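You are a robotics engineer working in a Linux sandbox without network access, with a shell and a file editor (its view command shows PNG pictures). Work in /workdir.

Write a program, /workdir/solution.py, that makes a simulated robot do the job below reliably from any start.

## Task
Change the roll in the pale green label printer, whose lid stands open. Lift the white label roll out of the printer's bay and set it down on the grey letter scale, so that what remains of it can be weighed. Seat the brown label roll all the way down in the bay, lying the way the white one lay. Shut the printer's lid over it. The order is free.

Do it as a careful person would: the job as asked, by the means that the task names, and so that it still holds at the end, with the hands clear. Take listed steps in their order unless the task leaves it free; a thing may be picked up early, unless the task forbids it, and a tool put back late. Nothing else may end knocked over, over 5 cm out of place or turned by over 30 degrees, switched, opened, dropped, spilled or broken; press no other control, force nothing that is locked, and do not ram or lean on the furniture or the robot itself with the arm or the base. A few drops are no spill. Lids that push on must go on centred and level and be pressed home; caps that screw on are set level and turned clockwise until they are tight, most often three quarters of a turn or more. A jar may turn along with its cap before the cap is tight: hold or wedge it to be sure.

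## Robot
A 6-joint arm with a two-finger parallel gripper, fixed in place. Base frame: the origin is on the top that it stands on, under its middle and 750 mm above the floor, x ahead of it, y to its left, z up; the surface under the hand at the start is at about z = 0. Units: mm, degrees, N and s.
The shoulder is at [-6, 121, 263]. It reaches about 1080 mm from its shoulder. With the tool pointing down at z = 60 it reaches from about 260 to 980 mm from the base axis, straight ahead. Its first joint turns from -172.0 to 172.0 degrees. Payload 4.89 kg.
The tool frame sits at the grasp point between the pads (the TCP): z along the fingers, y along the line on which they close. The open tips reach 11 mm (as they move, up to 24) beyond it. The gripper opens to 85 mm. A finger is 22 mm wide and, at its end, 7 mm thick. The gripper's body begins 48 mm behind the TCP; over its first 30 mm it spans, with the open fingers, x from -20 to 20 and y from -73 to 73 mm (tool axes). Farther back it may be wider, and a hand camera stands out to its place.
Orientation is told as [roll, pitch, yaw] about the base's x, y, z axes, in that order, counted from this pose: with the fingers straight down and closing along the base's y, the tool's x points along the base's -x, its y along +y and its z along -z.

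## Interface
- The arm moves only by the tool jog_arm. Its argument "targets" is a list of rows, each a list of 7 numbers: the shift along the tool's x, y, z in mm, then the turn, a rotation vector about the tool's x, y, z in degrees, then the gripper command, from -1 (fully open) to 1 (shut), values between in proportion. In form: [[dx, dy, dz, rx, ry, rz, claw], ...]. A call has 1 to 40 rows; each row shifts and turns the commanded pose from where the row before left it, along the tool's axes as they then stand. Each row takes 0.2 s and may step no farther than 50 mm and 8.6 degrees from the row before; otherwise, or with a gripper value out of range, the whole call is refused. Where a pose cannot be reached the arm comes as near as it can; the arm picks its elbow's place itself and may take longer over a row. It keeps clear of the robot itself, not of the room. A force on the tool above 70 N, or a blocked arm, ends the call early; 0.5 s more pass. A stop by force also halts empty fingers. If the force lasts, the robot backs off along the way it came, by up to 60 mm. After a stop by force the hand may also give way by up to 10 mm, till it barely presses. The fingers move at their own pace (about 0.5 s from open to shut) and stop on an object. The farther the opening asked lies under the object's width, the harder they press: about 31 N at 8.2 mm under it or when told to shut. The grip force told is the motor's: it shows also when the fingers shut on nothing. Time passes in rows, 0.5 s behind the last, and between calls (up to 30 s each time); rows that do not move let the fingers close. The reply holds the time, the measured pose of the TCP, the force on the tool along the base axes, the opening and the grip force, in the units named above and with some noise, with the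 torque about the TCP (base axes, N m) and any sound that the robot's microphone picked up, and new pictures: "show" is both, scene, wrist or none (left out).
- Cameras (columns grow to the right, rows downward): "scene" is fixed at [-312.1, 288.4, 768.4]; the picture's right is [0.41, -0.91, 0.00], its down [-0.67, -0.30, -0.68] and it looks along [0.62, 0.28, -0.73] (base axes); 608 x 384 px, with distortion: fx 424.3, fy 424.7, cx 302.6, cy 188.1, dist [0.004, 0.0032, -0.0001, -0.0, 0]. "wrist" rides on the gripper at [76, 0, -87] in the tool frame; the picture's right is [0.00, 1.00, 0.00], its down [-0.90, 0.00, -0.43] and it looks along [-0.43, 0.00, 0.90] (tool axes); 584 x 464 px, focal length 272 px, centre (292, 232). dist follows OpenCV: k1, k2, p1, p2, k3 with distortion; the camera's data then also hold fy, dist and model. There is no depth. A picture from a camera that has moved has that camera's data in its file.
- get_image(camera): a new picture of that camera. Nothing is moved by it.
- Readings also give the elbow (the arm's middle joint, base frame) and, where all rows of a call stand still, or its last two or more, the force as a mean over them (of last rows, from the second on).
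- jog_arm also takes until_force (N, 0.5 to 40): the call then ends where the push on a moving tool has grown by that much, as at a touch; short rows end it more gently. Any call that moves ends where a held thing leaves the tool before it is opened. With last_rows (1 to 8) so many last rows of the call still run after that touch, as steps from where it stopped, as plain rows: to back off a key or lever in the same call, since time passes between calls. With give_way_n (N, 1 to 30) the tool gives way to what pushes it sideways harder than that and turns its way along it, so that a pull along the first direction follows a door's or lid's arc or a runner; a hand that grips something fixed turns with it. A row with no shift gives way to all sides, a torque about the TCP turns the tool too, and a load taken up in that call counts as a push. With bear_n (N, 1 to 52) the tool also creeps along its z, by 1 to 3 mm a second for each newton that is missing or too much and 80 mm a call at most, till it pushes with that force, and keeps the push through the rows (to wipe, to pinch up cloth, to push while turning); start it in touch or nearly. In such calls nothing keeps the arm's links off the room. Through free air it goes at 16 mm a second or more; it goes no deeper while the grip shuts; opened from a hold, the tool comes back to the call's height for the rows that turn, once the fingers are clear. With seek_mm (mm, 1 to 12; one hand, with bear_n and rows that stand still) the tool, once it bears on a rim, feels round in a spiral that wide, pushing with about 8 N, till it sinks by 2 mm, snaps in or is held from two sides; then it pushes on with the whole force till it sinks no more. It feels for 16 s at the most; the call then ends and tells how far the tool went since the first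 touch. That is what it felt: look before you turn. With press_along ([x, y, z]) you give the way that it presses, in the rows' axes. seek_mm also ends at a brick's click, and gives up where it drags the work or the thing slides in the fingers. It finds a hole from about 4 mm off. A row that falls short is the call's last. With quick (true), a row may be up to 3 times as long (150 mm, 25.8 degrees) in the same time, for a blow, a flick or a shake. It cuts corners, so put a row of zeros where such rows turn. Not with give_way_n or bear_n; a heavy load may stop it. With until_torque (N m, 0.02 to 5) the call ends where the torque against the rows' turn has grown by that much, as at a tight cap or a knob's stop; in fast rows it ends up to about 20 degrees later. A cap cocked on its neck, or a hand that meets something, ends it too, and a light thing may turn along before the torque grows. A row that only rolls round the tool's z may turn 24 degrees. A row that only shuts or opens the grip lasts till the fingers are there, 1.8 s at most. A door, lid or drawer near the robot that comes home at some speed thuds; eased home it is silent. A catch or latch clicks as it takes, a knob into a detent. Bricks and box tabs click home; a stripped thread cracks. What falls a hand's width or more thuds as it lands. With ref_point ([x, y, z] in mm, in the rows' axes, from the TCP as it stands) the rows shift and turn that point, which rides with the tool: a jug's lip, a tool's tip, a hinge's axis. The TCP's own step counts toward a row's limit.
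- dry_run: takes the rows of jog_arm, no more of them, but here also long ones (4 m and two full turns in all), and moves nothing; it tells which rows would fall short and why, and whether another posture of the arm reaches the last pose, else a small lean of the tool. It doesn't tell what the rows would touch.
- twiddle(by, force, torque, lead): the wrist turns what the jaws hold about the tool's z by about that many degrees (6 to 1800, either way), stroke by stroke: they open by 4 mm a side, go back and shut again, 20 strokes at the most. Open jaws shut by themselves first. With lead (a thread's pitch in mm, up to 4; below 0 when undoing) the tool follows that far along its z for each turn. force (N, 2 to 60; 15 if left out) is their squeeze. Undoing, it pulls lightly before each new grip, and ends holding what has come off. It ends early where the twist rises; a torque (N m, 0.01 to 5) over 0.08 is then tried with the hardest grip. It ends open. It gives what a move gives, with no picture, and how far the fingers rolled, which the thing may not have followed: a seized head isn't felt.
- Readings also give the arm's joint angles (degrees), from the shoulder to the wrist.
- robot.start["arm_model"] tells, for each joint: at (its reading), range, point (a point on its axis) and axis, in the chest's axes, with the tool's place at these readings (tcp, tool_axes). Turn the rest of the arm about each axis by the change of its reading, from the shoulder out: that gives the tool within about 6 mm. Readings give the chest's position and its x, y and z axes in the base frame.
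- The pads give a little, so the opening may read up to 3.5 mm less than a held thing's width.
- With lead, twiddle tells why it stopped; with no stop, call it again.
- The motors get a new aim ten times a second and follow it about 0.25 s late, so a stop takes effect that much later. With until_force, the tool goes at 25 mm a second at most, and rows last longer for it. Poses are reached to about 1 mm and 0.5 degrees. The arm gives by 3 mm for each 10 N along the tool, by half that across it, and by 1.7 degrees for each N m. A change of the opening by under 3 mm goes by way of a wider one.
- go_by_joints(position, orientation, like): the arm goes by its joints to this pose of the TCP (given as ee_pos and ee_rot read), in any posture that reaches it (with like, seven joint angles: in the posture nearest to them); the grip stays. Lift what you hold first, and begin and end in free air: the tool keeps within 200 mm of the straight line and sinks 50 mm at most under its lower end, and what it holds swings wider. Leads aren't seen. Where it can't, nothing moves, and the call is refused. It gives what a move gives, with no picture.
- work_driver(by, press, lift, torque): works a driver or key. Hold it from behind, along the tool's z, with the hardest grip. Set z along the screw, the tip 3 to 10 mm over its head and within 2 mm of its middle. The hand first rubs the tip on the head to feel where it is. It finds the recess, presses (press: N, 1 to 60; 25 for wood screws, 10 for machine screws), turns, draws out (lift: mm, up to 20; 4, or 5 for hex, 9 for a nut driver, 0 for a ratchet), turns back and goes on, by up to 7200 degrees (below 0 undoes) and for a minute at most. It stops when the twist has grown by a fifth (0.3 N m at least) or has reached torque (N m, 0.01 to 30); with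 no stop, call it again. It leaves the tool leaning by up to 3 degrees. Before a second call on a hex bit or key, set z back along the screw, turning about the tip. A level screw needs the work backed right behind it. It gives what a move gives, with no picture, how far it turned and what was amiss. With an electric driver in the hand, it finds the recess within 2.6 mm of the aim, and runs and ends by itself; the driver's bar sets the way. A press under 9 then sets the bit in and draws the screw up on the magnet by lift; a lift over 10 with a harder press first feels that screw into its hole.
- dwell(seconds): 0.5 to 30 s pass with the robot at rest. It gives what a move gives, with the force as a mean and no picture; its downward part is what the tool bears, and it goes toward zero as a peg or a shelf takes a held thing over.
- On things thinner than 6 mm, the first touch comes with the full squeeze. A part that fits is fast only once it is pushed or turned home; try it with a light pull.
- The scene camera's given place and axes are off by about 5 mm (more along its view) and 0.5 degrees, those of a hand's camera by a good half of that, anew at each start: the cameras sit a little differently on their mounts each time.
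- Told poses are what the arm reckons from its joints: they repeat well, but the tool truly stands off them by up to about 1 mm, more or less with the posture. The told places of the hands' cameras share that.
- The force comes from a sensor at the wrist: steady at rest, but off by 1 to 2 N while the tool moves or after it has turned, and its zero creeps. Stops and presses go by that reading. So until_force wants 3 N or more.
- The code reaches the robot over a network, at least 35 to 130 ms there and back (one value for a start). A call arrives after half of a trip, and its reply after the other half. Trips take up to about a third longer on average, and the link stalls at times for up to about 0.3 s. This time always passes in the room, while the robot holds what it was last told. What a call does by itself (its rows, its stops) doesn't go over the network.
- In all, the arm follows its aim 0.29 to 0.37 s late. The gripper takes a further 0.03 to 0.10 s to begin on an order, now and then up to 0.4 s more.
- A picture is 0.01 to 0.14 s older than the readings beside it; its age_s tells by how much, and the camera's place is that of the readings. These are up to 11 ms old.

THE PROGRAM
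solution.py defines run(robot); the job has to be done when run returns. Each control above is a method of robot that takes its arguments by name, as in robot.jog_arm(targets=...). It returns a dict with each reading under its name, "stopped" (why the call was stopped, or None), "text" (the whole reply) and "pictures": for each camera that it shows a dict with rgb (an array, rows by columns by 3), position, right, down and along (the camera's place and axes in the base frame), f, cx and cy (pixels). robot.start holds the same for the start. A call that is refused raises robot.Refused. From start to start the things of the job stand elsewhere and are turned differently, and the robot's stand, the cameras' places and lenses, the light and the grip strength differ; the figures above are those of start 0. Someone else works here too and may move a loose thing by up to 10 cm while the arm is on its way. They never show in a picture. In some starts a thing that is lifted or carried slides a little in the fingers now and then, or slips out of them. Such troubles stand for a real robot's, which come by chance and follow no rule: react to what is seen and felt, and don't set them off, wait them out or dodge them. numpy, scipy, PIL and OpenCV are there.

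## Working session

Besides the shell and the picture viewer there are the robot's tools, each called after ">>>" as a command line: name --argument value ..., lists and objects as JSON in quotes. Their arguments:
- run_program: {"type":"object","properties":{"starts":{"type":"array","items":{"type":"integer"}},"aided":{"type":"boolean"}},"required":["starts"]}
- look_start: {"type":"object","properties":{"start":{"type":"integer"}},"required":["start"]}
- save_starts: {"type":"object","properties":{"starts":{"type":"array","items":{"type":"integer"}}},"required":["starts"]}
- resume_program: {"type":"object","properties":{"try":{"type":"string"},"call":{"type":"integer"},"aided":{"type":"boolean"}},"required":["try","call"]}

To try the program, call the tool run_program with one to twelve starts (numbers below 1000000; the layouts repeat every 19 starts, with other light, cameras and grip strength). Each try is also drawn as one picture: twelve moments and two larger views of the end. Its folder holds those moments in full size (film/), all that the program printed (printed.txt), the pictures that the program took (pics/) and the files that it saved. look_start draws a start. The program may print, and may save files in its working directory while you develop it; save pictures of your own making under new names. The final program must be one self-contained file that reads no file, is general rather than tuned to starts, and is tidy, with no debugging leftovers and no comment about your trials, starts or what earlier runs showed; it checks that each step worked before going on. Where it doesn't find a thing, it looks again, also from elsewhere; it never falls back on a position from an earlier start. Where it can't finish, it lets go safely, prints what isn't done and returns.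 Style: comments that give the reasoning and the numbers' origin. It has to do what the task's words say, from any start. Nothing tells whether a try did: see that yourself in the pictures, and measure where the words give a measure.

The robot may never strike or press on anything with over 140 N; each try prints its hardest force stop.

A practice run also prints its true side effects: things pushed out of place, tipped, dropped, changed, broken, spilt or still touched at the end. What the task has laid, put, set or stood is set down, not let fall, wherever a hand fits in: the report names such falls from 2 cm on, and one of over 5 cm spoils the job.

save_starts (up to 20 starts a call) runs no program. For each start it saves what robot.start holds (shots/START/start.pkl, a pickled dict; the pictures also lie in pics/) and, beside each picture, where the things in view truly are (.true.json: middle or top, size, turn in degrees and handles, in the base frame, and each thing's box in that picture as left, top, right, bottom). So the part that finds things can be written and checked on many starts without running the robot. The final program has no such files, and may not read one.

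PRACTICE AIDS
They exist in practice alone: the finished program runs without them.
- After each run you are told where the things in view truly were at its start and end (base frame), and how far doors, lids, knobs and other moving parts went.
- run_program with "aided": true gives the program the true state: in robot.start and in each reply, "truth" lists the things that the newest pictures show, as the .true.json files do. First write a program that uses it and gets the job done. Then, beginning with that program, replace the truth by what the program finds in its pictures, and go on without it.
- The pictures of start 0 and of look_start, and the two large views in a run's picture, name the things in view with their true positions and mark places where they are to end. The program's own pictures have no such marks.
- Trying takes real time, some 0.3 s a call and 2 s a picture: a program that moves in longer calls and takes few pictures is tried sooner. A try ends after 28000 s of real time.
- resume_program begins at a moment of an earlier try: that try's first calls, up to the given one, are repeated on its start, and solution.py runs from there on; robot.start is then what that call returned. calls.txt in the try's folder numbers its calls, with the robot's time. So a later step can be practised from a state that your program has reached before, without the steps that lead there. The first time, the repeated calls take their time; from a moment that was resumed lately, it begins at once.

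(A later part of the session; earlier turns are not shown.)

```bash
cd /workdir && cat dev/build.sh && bash dev/build.sh final && wc -l solution.py && sed -n 1,520p solution.py
```

```text
cd /workdir; if [ "$1" = final ]; then cat dev/p1_vision.py dev/p2_arm.py dev/p3_job.py > solution.py; else cat dev/p1_vision.py dev/p2_arm.py dev/p3_job.py dev/p9_log.py $1 > solution.py; fi; python3 -c "import solution"; rm -rf __pycache__
1262 solution.py
"""Change the roll in the label printer.

The white roll goes from the bay onto the letter scale, the brown roll goes
into the bay's forks, and the lid is pushed shut.

Things are found by colour and silhouette, then measured by fitting their
outlines in the hand camera's pictures. Rolls are held by their flat ends,
above the axle: across the diameter the hand's knuckles would meet the lid.
They are carried low and over bare desk, where a fall does no harm; a roll that
slips is looked for and picked up again, however it has come to lie.

Units are mm, degrees and N. Poses are 4 x 4 matrices in the base frame.
"""
import copy
import itertools
from collections import namedtuple
from typing import Callable, NamedTuple

import cv2
import numpy as np
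from scipy import ndimage, sparse
from scipy.optimize import least_squares
from scipy.sparse.csgraph import dijkstra
from scipy.spatial.transform import Rotation

# ------------------------------------------------------------------ dimensions
# These are the things' own measured sizes; where they stand is always seen.

# Roll: origin in its middle, y along the axle.
ROLL_RADIUS = 23.8
ROLL_WIDTH = 52.2
AXLE_RADIUS = 4.0
AXLE_LENGTH = 76.0

# Printer: origin on the desk under the seated roll, x towards the hinge.
PRINTER_FRONT = -103.3
PRINTER_BACK = 45.3
PRINTER_SIDE = 51.6
PRINTER_FOOT = 6.5              # below this the case is rounded under
PRINTER_TOP = 69.6
DECK_BACK = -40.7               # where the deck with the keys ends and the bay begins
KEYS = [(-81.0, -25.0, 71.0), (-81.0, 25.0, 71.0)]
SEAT_HEIGHT = 34.0              # of the axle, down in the forks
PRONG_TOP = 42.0                # the forks' slots are 11 wide: 1.5 of play each way
HINGE = np.array([46.5, 0.0, 73.0])
LID_LENGTH = 86.0
LID_TAB_END = 102.0             # a tab, 34 wide, overhangs the lid's free edge
LID_HALF_THICKNESS = 2.5
LID_OPEN = 105.0
LID_BACK = 72.0                 # the open lid leans out to here
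# Lowest and highest corners: deck with keys, side walls and back wall, round a bay of 78 by 90.
PRINTER_BLOCKS = [((-104, -52, 0), (-39, 52, 72)), ((-39, 45, 0), (46, 52, 70)),
                  ((-39, -52, 0), (46, -45, 70)), ((39, -52, 0), (46, 52, 70))]
LID_BLOCKS = [((-LID_LENGTH, -52, -3), (0, 52, 3)), ((-LID_TAB_END, -18, 0), (-78, 18, 10))]

# Scale: origin on the desk under its middle, display and tare key towards -x.
SCALE_HALF = np.array([110.0, 85.0])
SCALE_CORNER = 20.0
SCALE_TOP = 18.0
TARE_KEY = (-86.0, -55.0, 18.0)
DIGITS = [(-86.0, -9.0, 18.0), (-86.0, 9.0, 18.0)]
PAN_MIDDLE = np.array([18.0, 0.0, SCALE_TOP])   # the free pan lies behind the display
PAN_HALF = 70.0

# Hand: how far the fingertips reach beyond the TCP at each opening.
OPENINGS = [0.0, 52.0, 66.0, 85.0]
TIP_REACH = [23.6, 20.0, 16.7, 10.5]
CAMERA_IN_TOOL = np.array([76.0, 0.0, -87.0])


# -------------------------------------------------------------------- geometry
def frame(position=(0.0, 0.0, 0.0), yaw=0.0, pitch=0.0, roll=0.0):
    pose = np.eye(4)
    pose[:3, :3] = Rotation.from_euler("xyz", [roll, pitch, yaw], degrees=True).as_matrix()
    pose[:3, 3] = position
    return pose


def place(pose, points):
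    return np.asarray(points, float) @ pose[:3, :3].T + pose[:3, 3]


def shifted(pose, by):
    return frame(by) @ pose


def apart(one, other):
    """The distance between two places, seen from above."""
    return np.hypot(one[0] - other[0], one[1] - other[1])


def unit(vectors):
    return vectors / np.linalg.norm(vectors, axis=-1, keepdims=True)


def wrap(angle, period=360.0):
    return (angle + period / 2) % period - period / 2


def ramp(value, low, high):
    return np.clip((value - low) / (high - low), 0.0, 1.0)


def box(xs, ys, zs):
    return np.array(list(itertools.product(xs, ys, zs)), float)


def cylinder(radius, length):
    angles = np.radians(np.arange(0, 360, 7.5))
    return np.array([(radius * np.cos(a), y, radius * np.sin(a))
                     for y in (-length / 2, length / 2) for a in angles])


def tip_reach(opening):
    return float(np.interp(opening, OPENINGS, TIP_REACH))


def finger_parts(opening):
    """Convex pieces that enclose the fingers and their links, in the tool frame."""
    inner, tip = opening / 2, tip_reach(opening)
    pad = box((-12, 12), (inner, inner + 12), (tip - 40, tip))
    link = np.vstack([box((-20, 20), (inner, inner + 28), (tip - 38,)),
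                      box((-20, 20), (10, 73), (-48, -78))])
    return [part * (1, side, 1) for part in (pad, link) for side in (-1, 1)]


# ---------------------------------------------------------------- what is sought
# A thing's state is (x, y, z, yaw, extra). The extra is the lid's angle for
# the printer and the axle's slope for a roll.
ROLL_SHAPE = cylinder(ROLL_RADIUS, ROLL_WIDTH)
AXLE_SHAPE = cylinder(AXLE_RADIUS, AXLE_LENGTH)
SIDES = (-PRINTER_SIDE, PRINTER_SIDE)
BODY_SHAPE = box((PRINTER_FRONT, PRINTER_BACK), SIDES, (PRINTER_FOOT, PRINTER_TOP))
DECK_SHAPE = box((PRINTER_FRONT, DECK_BACK), SIDES, (PRINTER_TOP,))
LID_SHAPE = box((-LID_LENGTH, 0), SIDES, (-LID_HALF_THICKNESS, LID_HALF_THICKNESS))
SCALE_SHAPE = np.array([(*((SCALE_HALF - SCALE_CORNER) * np.sign(way) + SCALE_CORNER * way), SCALE_TOP)
                        for way in (np.array([np.cos(a), np.sin(a)])
                                    for a in np.radians(np.arange(7.5, 360, 15)))])


def standing_frame(state):
    return frame(state[:3], yaw=state[3])


def roll_frame(state):
    return frame(state[:3], yaw=state[3], roll=state[4])


def relative(state, points):
    """Points of the base frame in a standing thing's own."""
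    return place(np.linalg.inv(standing_frame(state)), points)


def lid_frame(printer):
    return standing_frame(printer) @ frame(HINGE, pitch=printer[4])


def printer_parts(state):
    body = standing_frame(state)
    return [place(body, DECK_SHAPE), place(body, BODY_SHAPE), place(lid_frame(state), LID_SHAPE)]


def rim_parts(printer):
    """The tops of deck and walls, which can hide some of a roll."""
    return [place(standing_frame(printer), box((low[0], high[0]), (low[1], high[1]), (PRINTER_TOP,)))
            for low, high in PRINTER_BLOCKS]


def roll_parts(state):
    return [place(roll_frame(state), ROLL_SHAPE)]


def scale_parts(state):
    return [place(standing_frame(state), SCALE_SHAPE)]


# Against the grey desk, the printer's greenness is 0.10 to 0.18 and the brown
# roll's warmth 0.4 to 0.8; the ramps lie about halfway to neutral.
def pale_green(view):
    return ramp(view.greenness / np.sqrt(view.headroom), 0.035, 0.075) * ramp(view.warmth, 0.4, 0.25)


def brown(view):
    return ramp(view.warmth / view.headroom, 0.2, 0.35) * ramp(abs(view.greenness - 0.04), 0.18, 0.12)


def colourless(view):
    return ramp(abs(view.warmth), 0.4, 0.25) * ramp(abs(view.greenness), 0.10, 0.06)


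def white(view):
    """Grey things are up to twice as bright as the desk, white ones about three times."""
    return colourless(view) * ramp(view.light / view.desk_light, 1.7, 2.3)


class Kind(NamedTuple):
    name: str
    parts: Callable             # state -> convex parts in the base frame
    colour: Callable            # view -> how well each pixel's colour suits
    usual: tuple                # its state, but for place and turn
    spread: tuple               # how far a first guess at the state may be off
    heights: tuple              # between these its origin can lie
    least_support: float        # share of its first part's outline that must show as edges
    middle: float = 0.0         # height of its silhouette's middle over the origin
    marks: tuple = ()           # dark spots that tell front from back
    is_roll: bool = False


# The shut lid hides a third of the deck's outline.
PRINTER = Kind("printer", printer_parts, pale_green, usual=(0, 0, 0, 0, LID_OPEN), spread=(10, 10, 1, 3, 3),
               heights=(-12, 12), least_support=0.55, middle=60.0, marks=KEYS)
SCALE = Kind("scale", scale_parts, colourless, usual=(0, 0, 0, 0, 0), spread=(10, 10, 0.5, 3, 0),
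             heights=(-8, 8), least_support=0.6, middle=SCALE_TOP, marks=[TARE_KEY, *DIGITS])
BROWN_ROLL = Kind("brown roll", roll_parts, brown, usual=(0, 0, ROLL_RADIUS, 0, 0), spread=(10, 10, 10, 8, 8),
                  heights=(14, 112), least_support=0.7, is_roll=True)
WHITE_ROLL = BROWN_ROLL._replace(name="white roll", colour=white)


# ---------------------------------------------------------------------- seeing
class View:
    """A picture with its camera. For the hand camera, `mount` corrects the told
    camera pose (shift and turn in its own axes) and `hand` masks the fingers."""

    def __init__(self, picture, mount=None, hand=()):
        self.focal = np.array([picture["f"], picture.get("fy", picture["f"])])
        self.centre = np.array([picture["cx"], picture["cy"]]) - 0.5    # as array indices
        self.told = np.eye(4)
        self.told[:3] = np.column_stack([picture[key] for key in ("right", "down", "along", "position")])
        self.set_mount(np.zeros(6) if mount is None else mount)

        rgb = np.ascontiguousarray(picture["rgb"])
        if picture.get("dist") is not None:
            matrix = np.diag([*self.focal, 1.0])
            matrix[:2, 2] = self.centre
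            rgb = cv2.undistort(rgb, matrix, np.asarray(picture["dist"], float))
        self.rgb = rgb.astype(np.float32)
        self.free = ~self.silhouette(hand, (0, 0), rgb.shape[:2])
        self._take_out_cast()

    def _take_out_cast(self):
        """The desk is dark grey and fills much of any picture: its tint is the cast."""
        soft = cv2.GaussianBlur(self.rgb, (0, 0), 0.8) + 1.0
        self.light = soft.mean(axis=2)
        # Near white, colours and cast wash out: this share of them is left.
        self.headroom = np.clip((262 - self.light) / 70, 0.2, 1.0)
        self.burnt_out = self.light > 235
        tint = soft / self.light[..., None]
        rows, columns = np.indices(self.light.shape)
        on_desk = self.on_plane(np.dstack([columns, rows]), 0.0)
        greyish = (self.free & (np.ptp(tint, axis=2) < 0.35) & (self.light > 12) & (self.light < 200)
                   & (np.linalg.norm(on_desk, axis=2) < 1200))
        self.desk_light = np.median(self.light[greyish if greyish.any() else self.free])
        if greyish.any():
            cast = np.median(tint[greyish & (self.light <= self.desk_light)], axis=0)
            tint = tint / cast ** self.headroom[..., None]
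        red, green, blue = np.moveaxis(tint, 2, 0)
        self.greenness = green - (red + blue) / 2
        self.warmth = red - blue

    def set_mount(self, mount):
        self.pose = self.told @ frame(mount[:3], *mount[3:])

    def project(self, points):
        seen = (np.asarray(points) - self.pose[:3, 3]) @ self.pose[:3, :3]
        return self.centre + self.focal * seen[..., :2] / np.maximum(seen[..., 2:], 10.0)

    def on_plane(self, pixels, height):
        slopes = (np.asarray(pixels) - self.centre) / self.focal
        rays = slopes @ self.pose[:3, :2].T + self.pose[:3, 2]
        return self.pose[:3, 3] + rays * (height - self.pose[2, 3]) / np.minimum(rays[..., 2:], -1e-3)

    def silhouette(self, parts, corner, shape):
        mask = np.zeros(shape, np.uint8)
        for part in parts:
            sixteenths = np.round((self.project(part) - corner) * 16).astype(np.int32)
            cv2.fillConvexPoly(mask, cv2.convexHull(sixteenths), 1, shift=4)
        return mask.astype(bool)

    def without(self, parts):
        view = copy.copy(self)
        view.free = self.free & ~self.silhouette(parts, (0, 0), self.free.shape)
        return view

    def shows(self, pixels):
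        return sample(self.free, pixels, order=0, mode="constant")

    def paint(self, kind):
        """How much light of the kind's colour each pixel holds."""
        return kind.colour(self) * self.light


def sample(image, pixels, order=1, mode="nearest"):
    return ndimage.map_coordinates(image, [pixels[..., 1], pixels[..., 0]], order=order, mode=mode)


def best_first(scored):
    return sorted(scored, key=lambda entry: -entry[0])


def match_blob(view, kind, state, blob, window):
    """Turn and shift the kind's silhouette onto a blob. Gives (score, state);
    the score is their overlap, less 0.1 if no dark mark is in its place."""
    corner = np.array([window[1].start, window[0].start])
    solid = ndimage.binary_fill_holes(blob)
    holes = cv2.dilate((solid & ~blob).astype(np.uint8), np.ones((5, 5), np.uint8))
    telling = solid | (view.free & ~view.burnt_out)[window]

    def drawn(trial):
        return view.silhouette(kind.parts(trial), corner, blob.shape) & telling

    def spot(mask):
        return view.on_plane(np.argwhere(mask).mean(axis=0)[::-1] + corner, state[2] + kind.middle)[:2]

    def scored(trial):
        mask = drawn(trial)
        score = (mask & solid).sum() / (mask | solid).sum()
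        if kind.marks:
            marks = view.project(place(standing_frame(trial), kind.marks)) - corner
            score -= 0.1 * (1 - sample(holes, marks, order=0, mode="constant").mean())
        return score, trial

    target, turned = spot(solid), []
    for yaw in range(0, 180 if kind.is_roll else 360, 15):
        trial = np.array([*state[:3], yaw, state[4]])
        mask = drawn(trial)
        if mask.any():
            trial[:2] += target - spot(mask)
        turned.append(trial)
    score, state = best_first(map(scored, turned))[0]
    if score > 0.45:
        moves = np.vstack([np.zeros(5), np.eye(5)[[0, 1, 3]], -np.eye(5)[[0, 1, 3]]])
        for step in (8, 8, 4, 4, 4, 2, 2, 2, 1, 1):
            score, state = best_first(map(scored, state + step * moves))[0]
    return score, state


def blending(blob, paint, free):
    """The share of a band round the blob that has its colour too or is out of
    sight. It tells a whole thing from a floor tile or a part of something larger."""
    distance = ndimage.distance_transform_edt(~np.pad(ndimage.binary_fill_holes(blob), 8))
    alike = np.pad((paint > 0.6 * np.median(paint[blob])) | ~free, 8, constant_values=1)
    return alike[(distance > 3) & (distance < 7)].mean()


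def sightings(view, kind, like=None):
    """Everything in the view that could be of this kind, as (score, state), best
    first. Blobs are cut at many brightnesses, as the light is not known."""
    usual = np.array(kind.usual if like is None else like, float)
    paint, found = view.paint(kind) * view.free, []
    for level in (20, 30, 42, 56, 72, 90, 110, 130, 150, 170, 190, 210, 230):
        mask = cv2.morphologyEx((paint > level).astype(np.uint8), cv2.MORPH_OPEN, np.ones((3, 3), np.uint8))
        count, labels, stats, middles = cv2.connectedComponentsWithStats(mask, connectivity=4)
        for label in range(1, count):
            left, top, width, height, area = stats[label]
            state = usual.copy()
            state[:2] = view.on_plane(middles[label], usual[2] + kind.middle)[:2]
            if area < 60 or np.hypot(*state[:2]) > 1250:        # specks, or far out of reach
                continue
            outline = cv2.convexHull(view.project(np.vstack(kind.parts(state))).astype(np.float32))
            if not 0.3 < area / max(cv2.contourArea(outline), 1.0) < 1.7:
                continue
            margin = max(width, height) // 2
            window = np.s_[max(top - margin, 0):top + height + margin,
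                           max(left - margin, 0):left + width + margin]
            blob = labels[window] == label
            score, state = match_blob(view, kind, state, blob, window)
            found.append((score - 0.5 * blending(blob, paint[window], view.free[window]), state))
    distinct = []
    for score, state in best_first(found):
        if score > 0.55 and all(apart(state, other) > 30 for _, other in distinct):
            distinct.append((score, state))
    return distinct


def edge_maps(view):
    """For eight directions, how clear an edge runs that way within two pixels."""
    down, right = np.gradient(view.light)
    strength, direction = ramp(np.hypot(down, right), 2, 8) * view.free, np.arctan2(right, -down)
    return np.array([ndimage.maximum_filter(strength * np.cos(direction - way) ** 4, 5)
                     for way in np.arange(8) * np.pi / 8])


def outline_scores(view, maps, middles, axle):
    """How well edges trace the outline of a roll at each of the middles."""
    sight = middles - view.pose[:3, 3]
    side = unit(np.cross(sight, axle))
    away, corners = np.cross(axle, side), []
    for end in (1, -1):
        # Round the half of this end's rim that bulges out, then along one flank.
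        face = end * axle * ROLL_WIDTH / 2
        bulge = -np.sign((sight + face) @ face)[:, None] * away
        corners += [face + ROLL_RADIUS * (end * np.cos(a) * side + np.sin(a) * bulge)
                    for a in np.radians([0, 45, 75, 105, 135])]
        corners += [face * share - end * ROLL_RADIUS * side for share in (1, 0.6, 0.2, -0.2, -0.6)]
    corners = view.project(middles + np.array(corners))
    sides = np.roll(corners, -1, axis=0) - corners
    ways = np.round(np.arctan2(sides[..., 1], sides[..., 0]) * 8 / np.pi) % 8
    columns, rows = np.moveaxis(corners + sides / 2, 2, 0)
    return ndimage.map_coordinates(maps, [ways, rows, columns], order=0).mean(axis=0)


def has_colour(views, kind, middles):
    """Judged by nine spots on each would-be roll, as a glint washes some of them out."""
    spots = middles[:, None] + box((-15, 0, 15), (-15, 0, 15), (0,))
    return np.all([sample(kind.colour(view), view.project(spots)).mean(axis=1) > 0.5 for view in views], axis=0)


def roll_guesses(views, kind, near, within):
    """The likeliest states of a roll near a point, best first. This goes by edges,
    as the white roll makes no blob on the pale pan. A roll lies flat, leans on an
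    edge, or stands on its rim and the axle's end, which makes a slope of 59."""
    steps = np.arange(-within, within, 4.0)
    # Its middle's height on the desk, in the bay, on the pan, askew, and on the printer.
    middles = box(near[0] + steps, near[1] + steps, (24, 33, 42, 52, 64, 94))
    middles = middles[has_colour(views, kind, middles)]
    if not len(middles):
        return []
    maps, guesses = [edge_maps(view) for view in views], []
    for yaw, slope in itertools.product(range(0, 180, 15), (0, 25, -25, 59, -59)):
        axle = frame(yaw=yaw, roll=slope)[:3, 1]
        scores = np.mean([outline_scores(view, edges, middles, axle) for view, edges in zip(views, maps)], axis=0)
        guesses.append((scores.max(), np.array([*middles[scores.argmax()], yaw, slope])))
    return [state for _, state in best_first(guesses)[:10]]


Edges = namedtuple("Edges", "first second share normal pixel clear")


def find_edges(view, kind, part, reach):
    """Walk round a convex part's outline and seek, up to `reach` pixels to
    either side, the step where the part's colour ends. Hidden stretches are left out."""
    corners = view.project(part)
    hull = cv2.convexHull(corners.astype(np.float32), returnPoints=False)[:, 0]
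    sides = corners[np.roll(hull, -1)] - corners[hull]
    lengths = np.linalg.norm(sides, axis=1) + 1e-9
    starts = np.r_[0, np.cumsum(lengths)]
    along = np.linspace(0, starts[-1], int(np.clip(starts[-1] / 3, 30, 300)), endpoint=False)
    side = np.searchsorted(starts, along, "right") - 1
    share = ((along - starts[side]) / lengths[side])[:, None]
    points = corners[hull[side]] + share * sides[side]
    normals = sides[side, ::-1] * (1, -1) / lengths[side, None]

    offsets = np.arange(-reach, reach + 0.01, 0.25)

    def across(image, outwards):
        return sample(image, points[:, None] + normals[:, None] * (offsets + outwards)[:, None])

    step = np.linalg.norm([across(view.rgb[..., c], -0.75) - across(view.rgb[..., c], 0.75)
                           for c in range(3)], axis=0)
    paint = np.where(view.burnt_out, view.light, view.paint(kind))
    inside, outside = across(paint, -2.0), across(paint, 2.0)
    # A roll's shaded flank can be darker than its ground, so there any step counts for some.
    ends_here = np.maximum(ramp((inside - outside) / (inside + 10), 0.03, 0.15), 0.7 * kind.is_roll)
    # The square root keeps a bright edge far off from outbidding a dim one close by.
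    merit = np.sqrt(step) * ends_here * (1 - 0.3 * (offsets / (reach + 3)) ** 2)
    peak = merit.argmax(axis=1)
    clear = (merit.max(axis=1) > 4.0) & (peak > 0) & (peak < len(offsets) - 1)
    pixels = points + normals * offsets[peak, None]
    seen = view.shows(points + 3 * normals) & view.shows(points - 3 * normals)
    return Edges(*(values[seen] for values in
                   (hull[side], np.roll(hull, -1)[side], share, normals, pixels, clear)))


def edge_errors(view, parts, edges):
    """For each part, how many pixels its outline lies off the edges found for it."""
    errors = []
    for part, found in zip(parts, edges):
        corners = view.project(part)
        points = corners[found.first] * (1 - found.share) + corners[found.second] * found.share
        errors.append(((points - found.pixel) * found.normal).sum(axis=1)[found.clear])
    return errors


def misfit(views, parts, edges, tolerance):
    """Residuals under Cauchy's loss, since some edges belong to other things."""
    off = np.concatenate([errors for view, found in zip(views, edges)
                          for errors in edge_errors(view, parts, found)]) / tolerance
    return np.sign(off) * np.sqrt(np.log1p(off ** 2))


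def solve(residuals, guess, spread):
    """Least squares; `spread` says how far each number of the guess may be off."""
    change = least_squares(lambda change: np.r_[residuals(guess + change * spread), change],
                           np.zeros(len(guess)), max_nfev=20).x
    return guess + change * spread


def axle_shows(views, roll):
    """How plainly the axle's ends show as dark bars on a pale ground."""
    spots = place(roll_frame(roll), box((-10, 10, -2, 0, 2), (-34, 34), (0,))).reshape(5, 2, 3)
    light = np.hstack([sample(view.light, view.project(spots)) for view in views])
    return ramp(light[2:].min(axis=0) / light[:2].min(axis=0), 0.85, 0.65).mean() ** 2


def right_way_round(view, scale):
    """The scale's outline is the same either way round; its dark marks tell which."""
    dark = cv2.morphologyEx(view.light, cv2.MORPH_BLACKHAT, np.ones((21, 21)))
    spots = np.array(SCALE.marks)[:, None] + box(range(-8, 9, 2), range(-8, 9, 2), (0,))
    return max((scale + (0, 0, 0, turn, 0) for turn in (0, 180)),
               key=lambda state: sample(dark, view.project(place(standing_frame(state), spots))).mean())


Fit = namedtuple("Fit", "state support")


def fit_outline(views, kind, guess, spread):
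    """Fit the state to the outlines in all views. Support is the share of the
    first part's visible outline that then lies on an edge."""
    state = np.array(guess, float)
    for reach in (8, 5, 3, 2):
        edges = [[find_edges(view, kind, part, reach) for part in kind.parts(state)] for view in views]
        state = solve(lambda trial: misfit(views, kind.parts(trial), edges, reach / 4), state, np.array(spread))
    on_edge = sum((abs(edge_errors(view, kind.parts(state), found)[0]) < 1.2).sum()
                  for view, found in zip(views, edges))
    support = on_edge / sum(max(len(found[0].clear), 30) for found in edges)
    if kind.is_roll:            # a glint on the pan can swallow a third of the outline
        support += axle_shows(views, state) / 3
    return Fit(right_way_round(views[0], state) if kind is SCALE else state, support)
```

```bash
cd /workdir && sed -n 520,860p solution.py
```

```text
def fit_mount(views, printers):
    """The printer's state and the hand camera's mount that make views from
    several sides agree; `printers` are the states that each view gives alone."""
    edges = [[find_edges(view, PRINTER, part, 3) for part in printer_parts(state)]
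             for view, state in zip(views, printers)]

    def residuals(values, tolerance):
        for view in views:
            view.set_mount(values[5:])
        return misfit(views, printer_parts(values[:5]), edges, tolerance)

    # The printer stands on the desk; the camera sits about 3 mm and 0.3 degrees off.
    values = np.r_[printers[-1] * (1, 1, 0, 1, 1), np.zeros(6)]
    spread = np.array([10, 10, 0.1, 3, 3, 3, 3, 4, 0.3, 0.3, 0.3])
    for tolerance in (4, 0.5):
        values = solve(lambda trial: residuals(trial, tolerance), values, spread)
    agreement = np.mean(abs(residuals(values, 1.0)) < 1)
    return Fit(values[:5], agreement), values[5:]


# --------------------------------------------------------------------- the arm
class Trouble(Exception):
    """A step did not work out; it may be tried again."""


class Missing(Trouble):
    """Trying again would not help."""


class Slipped(Trouble):
    def __init__(self, kind):
        super().__init__(f"the {kind.name} slipped out of the fingers")
        self.kind = kind


FINGERS_DOWN = np.diag([-1.0, 1.0, -1.0, 1.0])
FULL_OPENING = 85.0
# Row lengths; a row lasts 0.2 s. The arm stops 0.3 s late and gives 0.3 mm per
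# newton, so a touch overshoots by about 6 N at CREEP and 15 N at WARY.
BRISK, STEADY, WARY, CREEP = 40.0, 14.0, 3.0, 1.2
ROW_TURN = 8.0
TOUCH = 5.0                     # well over the 2 N that the moving sensor errs by


def hand_pose(position, heading, lean=0.0):
    """The camera trails the fingers and looks along `heading`; `lean` swings the
    fingertips that way. The fingers always close along a level line."""
    return frame(position, yaw=heading, pitch=-lean) @ FINGERS_DOWN


def heading_of(pose):
    return np.degrees(np.arctan2(-pose[0, 1], pose[1, 1]))


def tilt_of(pose):
    return np.degrees(np.arccos(np.clip(-pose[2, 2], -1, 1)))


def backed_off(pose, distance):
    return pose @ frame((0, 0, -distance))


def at_height(pose, height):
    """The pose drawn back along the fingers, which never needs more reach."""
    return backed_off(pose, (height - pose[2, 3]) / -pose[2, 2])


def difference(start, end):
    """Shift and rotation vector from one pose to another, in the first one's axes."""
    step = np.linalg.inv(start) @ end
    return step[:3, 3], Rotation.from_matrix(step[:3, :3]).as_rotvec(degrees=True)


def stepped(pose, shift, turn):
    step = frame(shift)
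    step[:3, :3] = Rotation.from_rotvec(turn, degrees=True).as_matrix()
    return pose @ step


class Arm:
    """Moves the hand to poses in the base frame and watches the grip."""

    WRIST_OFFSET = 127.0        # the hand rides this far left of the first joint's plane

    def __init__(self, robot):
        self.robot = robot
        self.reply = robot.start
        self.hub = np.array(robot.start["arm_model"]["point"][0][:2])
        self.aim = self.pose    # rows count from the commanded pose, not the measured one
        self.claw = -1.0
        self.held = None        # the kind of roll between the fingers
        self.held_width = 0.0

    @property
    def pose(self):
        roll, pitch, yaw = self.reply["ee_rot"]
        return frame(self.reply["ee_pos"], yaw, pitch, roll) @ FINGERS_DOWN

    @property
    def opening(self):
        return self.reply["width"]

    def polar(self, point):
        x, y = np.asarray(point)[:2] - self.hub
        return np.hypot(x, y), np.degrees(np.arctan2(y, x))

    def from_polar(self, radius, bearing, height):
        return place(frame((*self.hub, height), yaw=bearing), (radius, 0, 0))

    def first_and_last_joint(self, pose):
        radius, bearing = self.polar(pose[:3, 3])
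        first = bearing - np.degrees(np.arcsin(min(self.WRIST_OFFSET / radius, 1.0)))
        return first, wrap(first - heading_of(pose))

    def turning(self, start, end):
        """The swing about the vertical and the tip that lead from one pose to
        another. The swing goes the way round that keeps the last joint off its ends."""
        first, last = np.subtract(self.first_and_last_joint(end), self.first_and_last_joint(start))
        swing = first - last
        return swing, difference(start, frame(yaw=-swing) @ end)[1]

    def line(self, start, end, step, turn_step=ROW_TURN, via=()):
        """Evenly spaced poses from start to end, both included. The swing comes as early as it can."""
        swing, tip = self.turning(start, end)
        corners = np.array([start[:3, 3], *via, end[:3, 3]])
        gone = np.r_[0, np.cumsum(np.linalg.norm(np.diff(corners, axis=0), axis=1))]
        count = np.ceil(max(gone[-1] / step, (abs(swing) + np.linalg.norm(tip)) / turn_step, 1))
        most, poses = count * turn_step - np.linalg.norm(tip), []
        for share in np.arange(count + 1) / count:
            pose = frame(yaw=np.clip(swing, -most * share, most * share)) @ stepped(start, (0, 0, 0), tip * share)
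            pose[:3, 3] = [np.interp(share * gone[-1], gone, values) for values in corners.T]
            poses.append(pose)
        return poses

    def round_base(self, start, end):
        """Points that lead a wide sweep round the arm's base, drawn in and high."""
        radii, bearings = zip(self.polar(start[:3, 3]), self.polar(end[:3, 3]))
        count = int(np.ptp(bearings) / 15)
        return [self.from_polar(min(radii), bearing, max(start[2, 3], end[2, 3]))
                for bearing in np.linspace(*bearings, count + 1)] if count > 2 else []

    def path(self, targets, step, turn_step=ROW_TURN):
        poses = [self.aim]
        for end in targets:
            poses += self.line(poses[-1], end, step, turn_step, self.round_base(poses[-1], end))[1:]
        return poses

    def rows(self, poses):
        return [np.concatenate([*difference(a, b), [self.claw]]).tolist() for a, b in zip(poses, poses[1:])]

    def reaches(self, *targets):
        try:
            reply = self.robot.dry_run(targets=self.rows(self.path(targets, 200, 45)))
        except self.robot.Refused:
            return False
        return "would fall short" not in reply["text"]

    def _jog(self, poses, **options):
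        """Gives the reason if the move was stopped, else None."""
        try:
            self.reply = self.robot.jog_arm(targets=self.rows(poses), **options)
        except self.robot.Refused as refusal:
            raise Trouble(f"a move was refused: {refusal}") from refusal
        # Poses are reached to about 1 mm, so a reading only trims the reckoned
        # aim; after a stop the aim is where the tool is.
        stopped, (shift, turn) = self.reply["stopped"], difference(poses[-1], self.pose)
        off = max(np.linalg.norm(shift), 2 * np.linalg.norm(turn))
        trust = 1.0 if stopped or off > 1.5 else 0.35
        self.aim = stepped(poses[-1], trust * shift, trust * turn)
        # A held thing may read 3.5 under its width.
        if self.held and (self.opening < self.held_width - 6 or "left the tool" in (stopped or "")):
            lost, self.held = self.held, None
            raise Slipped(lost)
        if off > 10 and not stopped:            # over a metre of travel, reckoning errs by 5
            raise Trouble("a pose was out of reach")
        return stopped

    def move(self, *targets, step=BRISK):
        poses = self.path(targets, step)
        for first in range(0, len(poses) - 1, 40):
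            if self._jog(poses[first:first + 41]):
                raise Trouble(f"a move was {self.reply['stopped']}")

    def feel(self, *targets, step, force=TOUCH):
        """Move until something is touched; tells whether something was."""
        poses = self.path(targets, step)
        return any(self._jog(poses[first:first + 41], until_force=force) for first in range(0, len(poses) - 1, 40))

    def rest(self, rows=1, **options):
        self._jog([self.aim] * (rows + 1), **options)

    def set_opening(self, opening):
        self.held = None
        self.claw = 1 - 2 * opening / FULL_OPENING
        self.rest(3)            # the fingers may begin up to 0.5 s late

    def take_hold(self, kind, width):
        self.set_opening(width - 12)            # 8.2 under gives the full squeeze
        if abs(self.opening - width) > 4:
            raise Trouble(f"the fingers did not close squarely on the {kind.name}")
        self.held, self.held_width = kind, width


# ----------------------------------------------------------- keeping off things
def filled(parts):
    """Points along every line between two corners of each convex part."""
    shares = np.linspace(0, 1, 9)[:, None]
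    return np.vstack([a + shares * (b - a) for part in parts for a, b in itertools.combinations(part, 2)])


# Halfway between the roll's width (52) and the opening at which the fingers'
# backs brush the bay's walls (65).
WORK_OPENING = 58.5

HAND_BODY = np.array([(42 * np.cos(a), 42 * np.sin(a), z)
                      for a in np.radians(np.arange(0, 360, 45)) for z in (-70, -170)])
HAND_CAMERA = CAMERA_IN_TOOL + box((-28, 28), (-24, 24), (-35, 15))
HAND_POINTS = filled([*finger_parts(WORK_OPENING), HAND_BODY, HAND_CAMERA])
ROLL_POINTS = np.vstack([ROLL_SHAPE * (1, share, 1) for share in (0, 0.5, 1)] + [AXLE_SHAPE])
MARGIN = 12.0
TALL = 85.0                     # taken as the height of small desk things that are not flat


class Chart:
    """A map of the desk round the job, from overhead views: where it is bare, and
    where things stand up. These give themselves away by hiding, in one view, a
    patch of desk that another view shows."""

    CELL = 3.0

    def __init__(self, views, printer, scale, roll):
        self.printer = printer
        places = np.array([printer[:2], scale[:2], roll[:2]])
        self.origin, end = places.min(axis=0) - 200, places.max(axis=0) + 200
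        xs, ys = (np.arange(low, high, self.CELL) for low, high in zip(self.origin, end))
        # Halfway up the flat things, their rims shift least between views.
        self.points = np.dstack(np.broadcast_arrays(xs, ys[:, None], SCALE_TOP / 2))

        bare, covered = np.zeros(self.points.shape[:2], bool), []
        known = [*printer_parts(printer), *scale_parts(scale), place(roll_frame(roll), 1.15 * ROLL_SHAPE)]
        for view in (view.without(known) for view in views):
            pixels = view.project(self.points)
            plain, light = sample(colourless(view), pixels), sample(view.light, pixels) / view.desk_light
            bare |= view.shows(pixels) & (plain > 0.5) & (light < 1.5)
            covered.append(view.shows(pixels) & (light > np.where(plain > 0, 2.5, 1.0)))
        # Flat things hide strips under 12 wide.
        hidden = np.any([ndimage.binary_opening(cover & bare, np.ones((5, 5))) for cover in covered], axis=0)
        self.to_tall = self.distance_to(np.any(covered, axis=0) & ~bare & (self.distance_to(hidden) < 45))

        # Crossing a cell costs more the less bare desk a roll would find there,
        # and steeply more where it would fall on something tall or on the tare key.
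        on_scale, by_printer = relative(scale, self.points), relative(printer, self.points)
        bare |= (abs(on_scale - PAN_MIDDLE)[..., :2] < PAN_HALF).all(axis=2)
        to_printer = self.distance_to((abs(by_printer[..., 1]) < PRINTER_SIDE)
                                      & (by_printer[..., 0] > PRINTER_FRONT) & (by_printer[..., 0] < LID_BACK))
        to_key = np.linalg.norm((on_scale - TARE_KEY)[..., :2], axis=2)
        self.cost = (1 + 3 * ndimage.uniform_filter(1.0 - bare, round(AXLE_LENGTH / self.CELL))
                     + 20 * ramp(np.minimum(self.to_tall, to_printer), 80, 30) ** 2 + 20 * ramp(to_key, 60, 25) ** 2)

    def distance_to(self, mask):
        return ndimage.distance_transform_edt(~mask) * self.CELL if mask.any() else np.full(mask.shape, 1e3)

    def distance_from(self, point):
        return np.linalg.norm(self.points[..., :2] - point[:2], axis=2)

    def roomy_spot(self, near):
        return self.points.reshape(-1, 3)[np.argmin(100 * self.cost + self.distance_from(near))]

    def way(self, start, goal):
        """The cheapest way between two points, smoothed."""
        cells, width = np.arange(self.cost.size).reshape(self.cost.shape)[1:-1, 1:-1].ravel(), self.cost.shape[1]
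        here, there = np.tile(cells, 4), np.concatenate([cells + step for step in (1, width, width - 1, width + 1)])
        toll = np.repeat(np.sqrt([1, 1, 2, 2]), len(cells)) * (self.cost.flat[here] + self.cost.flat[there])
        _, onward = dijkstra(sparse.csr_matrix((toll, (here, there)), (self.cost.size,) * 2), directed=False,
                             indices=np.argmin(self.distance_from(goal)), return_predecessors=True)
        way = [np.argmin(self.distance_from(start))]
        while onward[way[-1]] >= 0:
            way.append(onward[way[-1]])
        return ndimage.gaussian_filter1d(self.points.reshape(-1, 3)[way], 3, axis=0, mode="nearest")

    def crowding(self, points, poses):
        """How far the points, carried through the poses, come inside a margin
        round each obstacle, squared and summed. Zero means well clear."""
        swept = np.vstack([place(pose, points) for pose in poses])
        beside = sample(self.to_tall, (swept[:, :2] - self.origin) / self.CELL)
        gaps = [np.maximum(beside, swept[:, 2] - TALL).min()]
        for holder, blocks in ((standing_frame, PRINTER_BLOCKS), (lid_frame, LID_BLOCKS)):
            local = place(np.linalg.inv(holder(self.printer)), swept)
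            gaps += [np.maximum(low - local, local - high).max(axis=1).min() for low, high in blocks]
        return sum(max(MARGIN - gap, 0.0) ** 2 for gap in gaps)


# --------------------------------------------------------------------- the job
TRAVEL_HEIGHT = 230.0           # of the empty hand: well over the open lid (175)
LOOKOUT_RADIUS, LOOKOUT_HEIGHT = 500.0, 340.0   # drawn in and high, clear of tall things
SWEEP = 135.0                   # either way; the first joint then stays 10 off its ends
MOVED_BY = 130.0                # someone may shift a thing by 100, and a first sighting errs by 30

# From the roll's middle back to the TCP. By the ends, the tips stop 1.5 over the
# prongs of the forks and cover 14 of the roll; across, they pass its middle by 8.
END_GRIP = PRONG_TOP - SEAT_HEIGHT + 1.5 + tip_reach(ROLL_WIDTH)
CROSS_GRIP = tip_reach(2 * ROLL_RADIUS) - 8
# A carried roll clears the scale even if it has slid to the very tips.
LOW_CARRY = SCALE_TOP + 14 + ROLL_RADIUS
# Rolls pass in and out over the strip of deck between bay and keys: a roll
# that fell on a thin side wall would tip endways into the bay.
STRIP = -52.0
BESIDE_PRINTER = 115.0

TRIES = 8                       # for each step; a slip is bad luck and counts a quarter

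Grip = namedtuple("Grip", "across flip lean")


class Job:
    def __init__(self, robot):
        self.robot = robot
        self.arm = Arm(robot)
        self.mount = None       # the hand camera's correction, once it is measured
        self.known = {}         # the latest state of each thing, by name
        self.overhead = []      # the views from above since the last survey began
        self.chart = None
        self.in_hand = None     # the held roll's pose in the tool frame
        self.bad_grips = []

    @property
    def printer(self):
        return self.known[PRINTER.name]

    @property
    def scale(self):
        return self.known[SCALE.name]

    @property
    def held_at(self):
        return (self.arm.aim @ self.in_hand)[:3, 3]

    def in_bay(self, point):
        return bool((abs(relative(self.printer, point[:3])[:2]) < (39, 45)).all())
```

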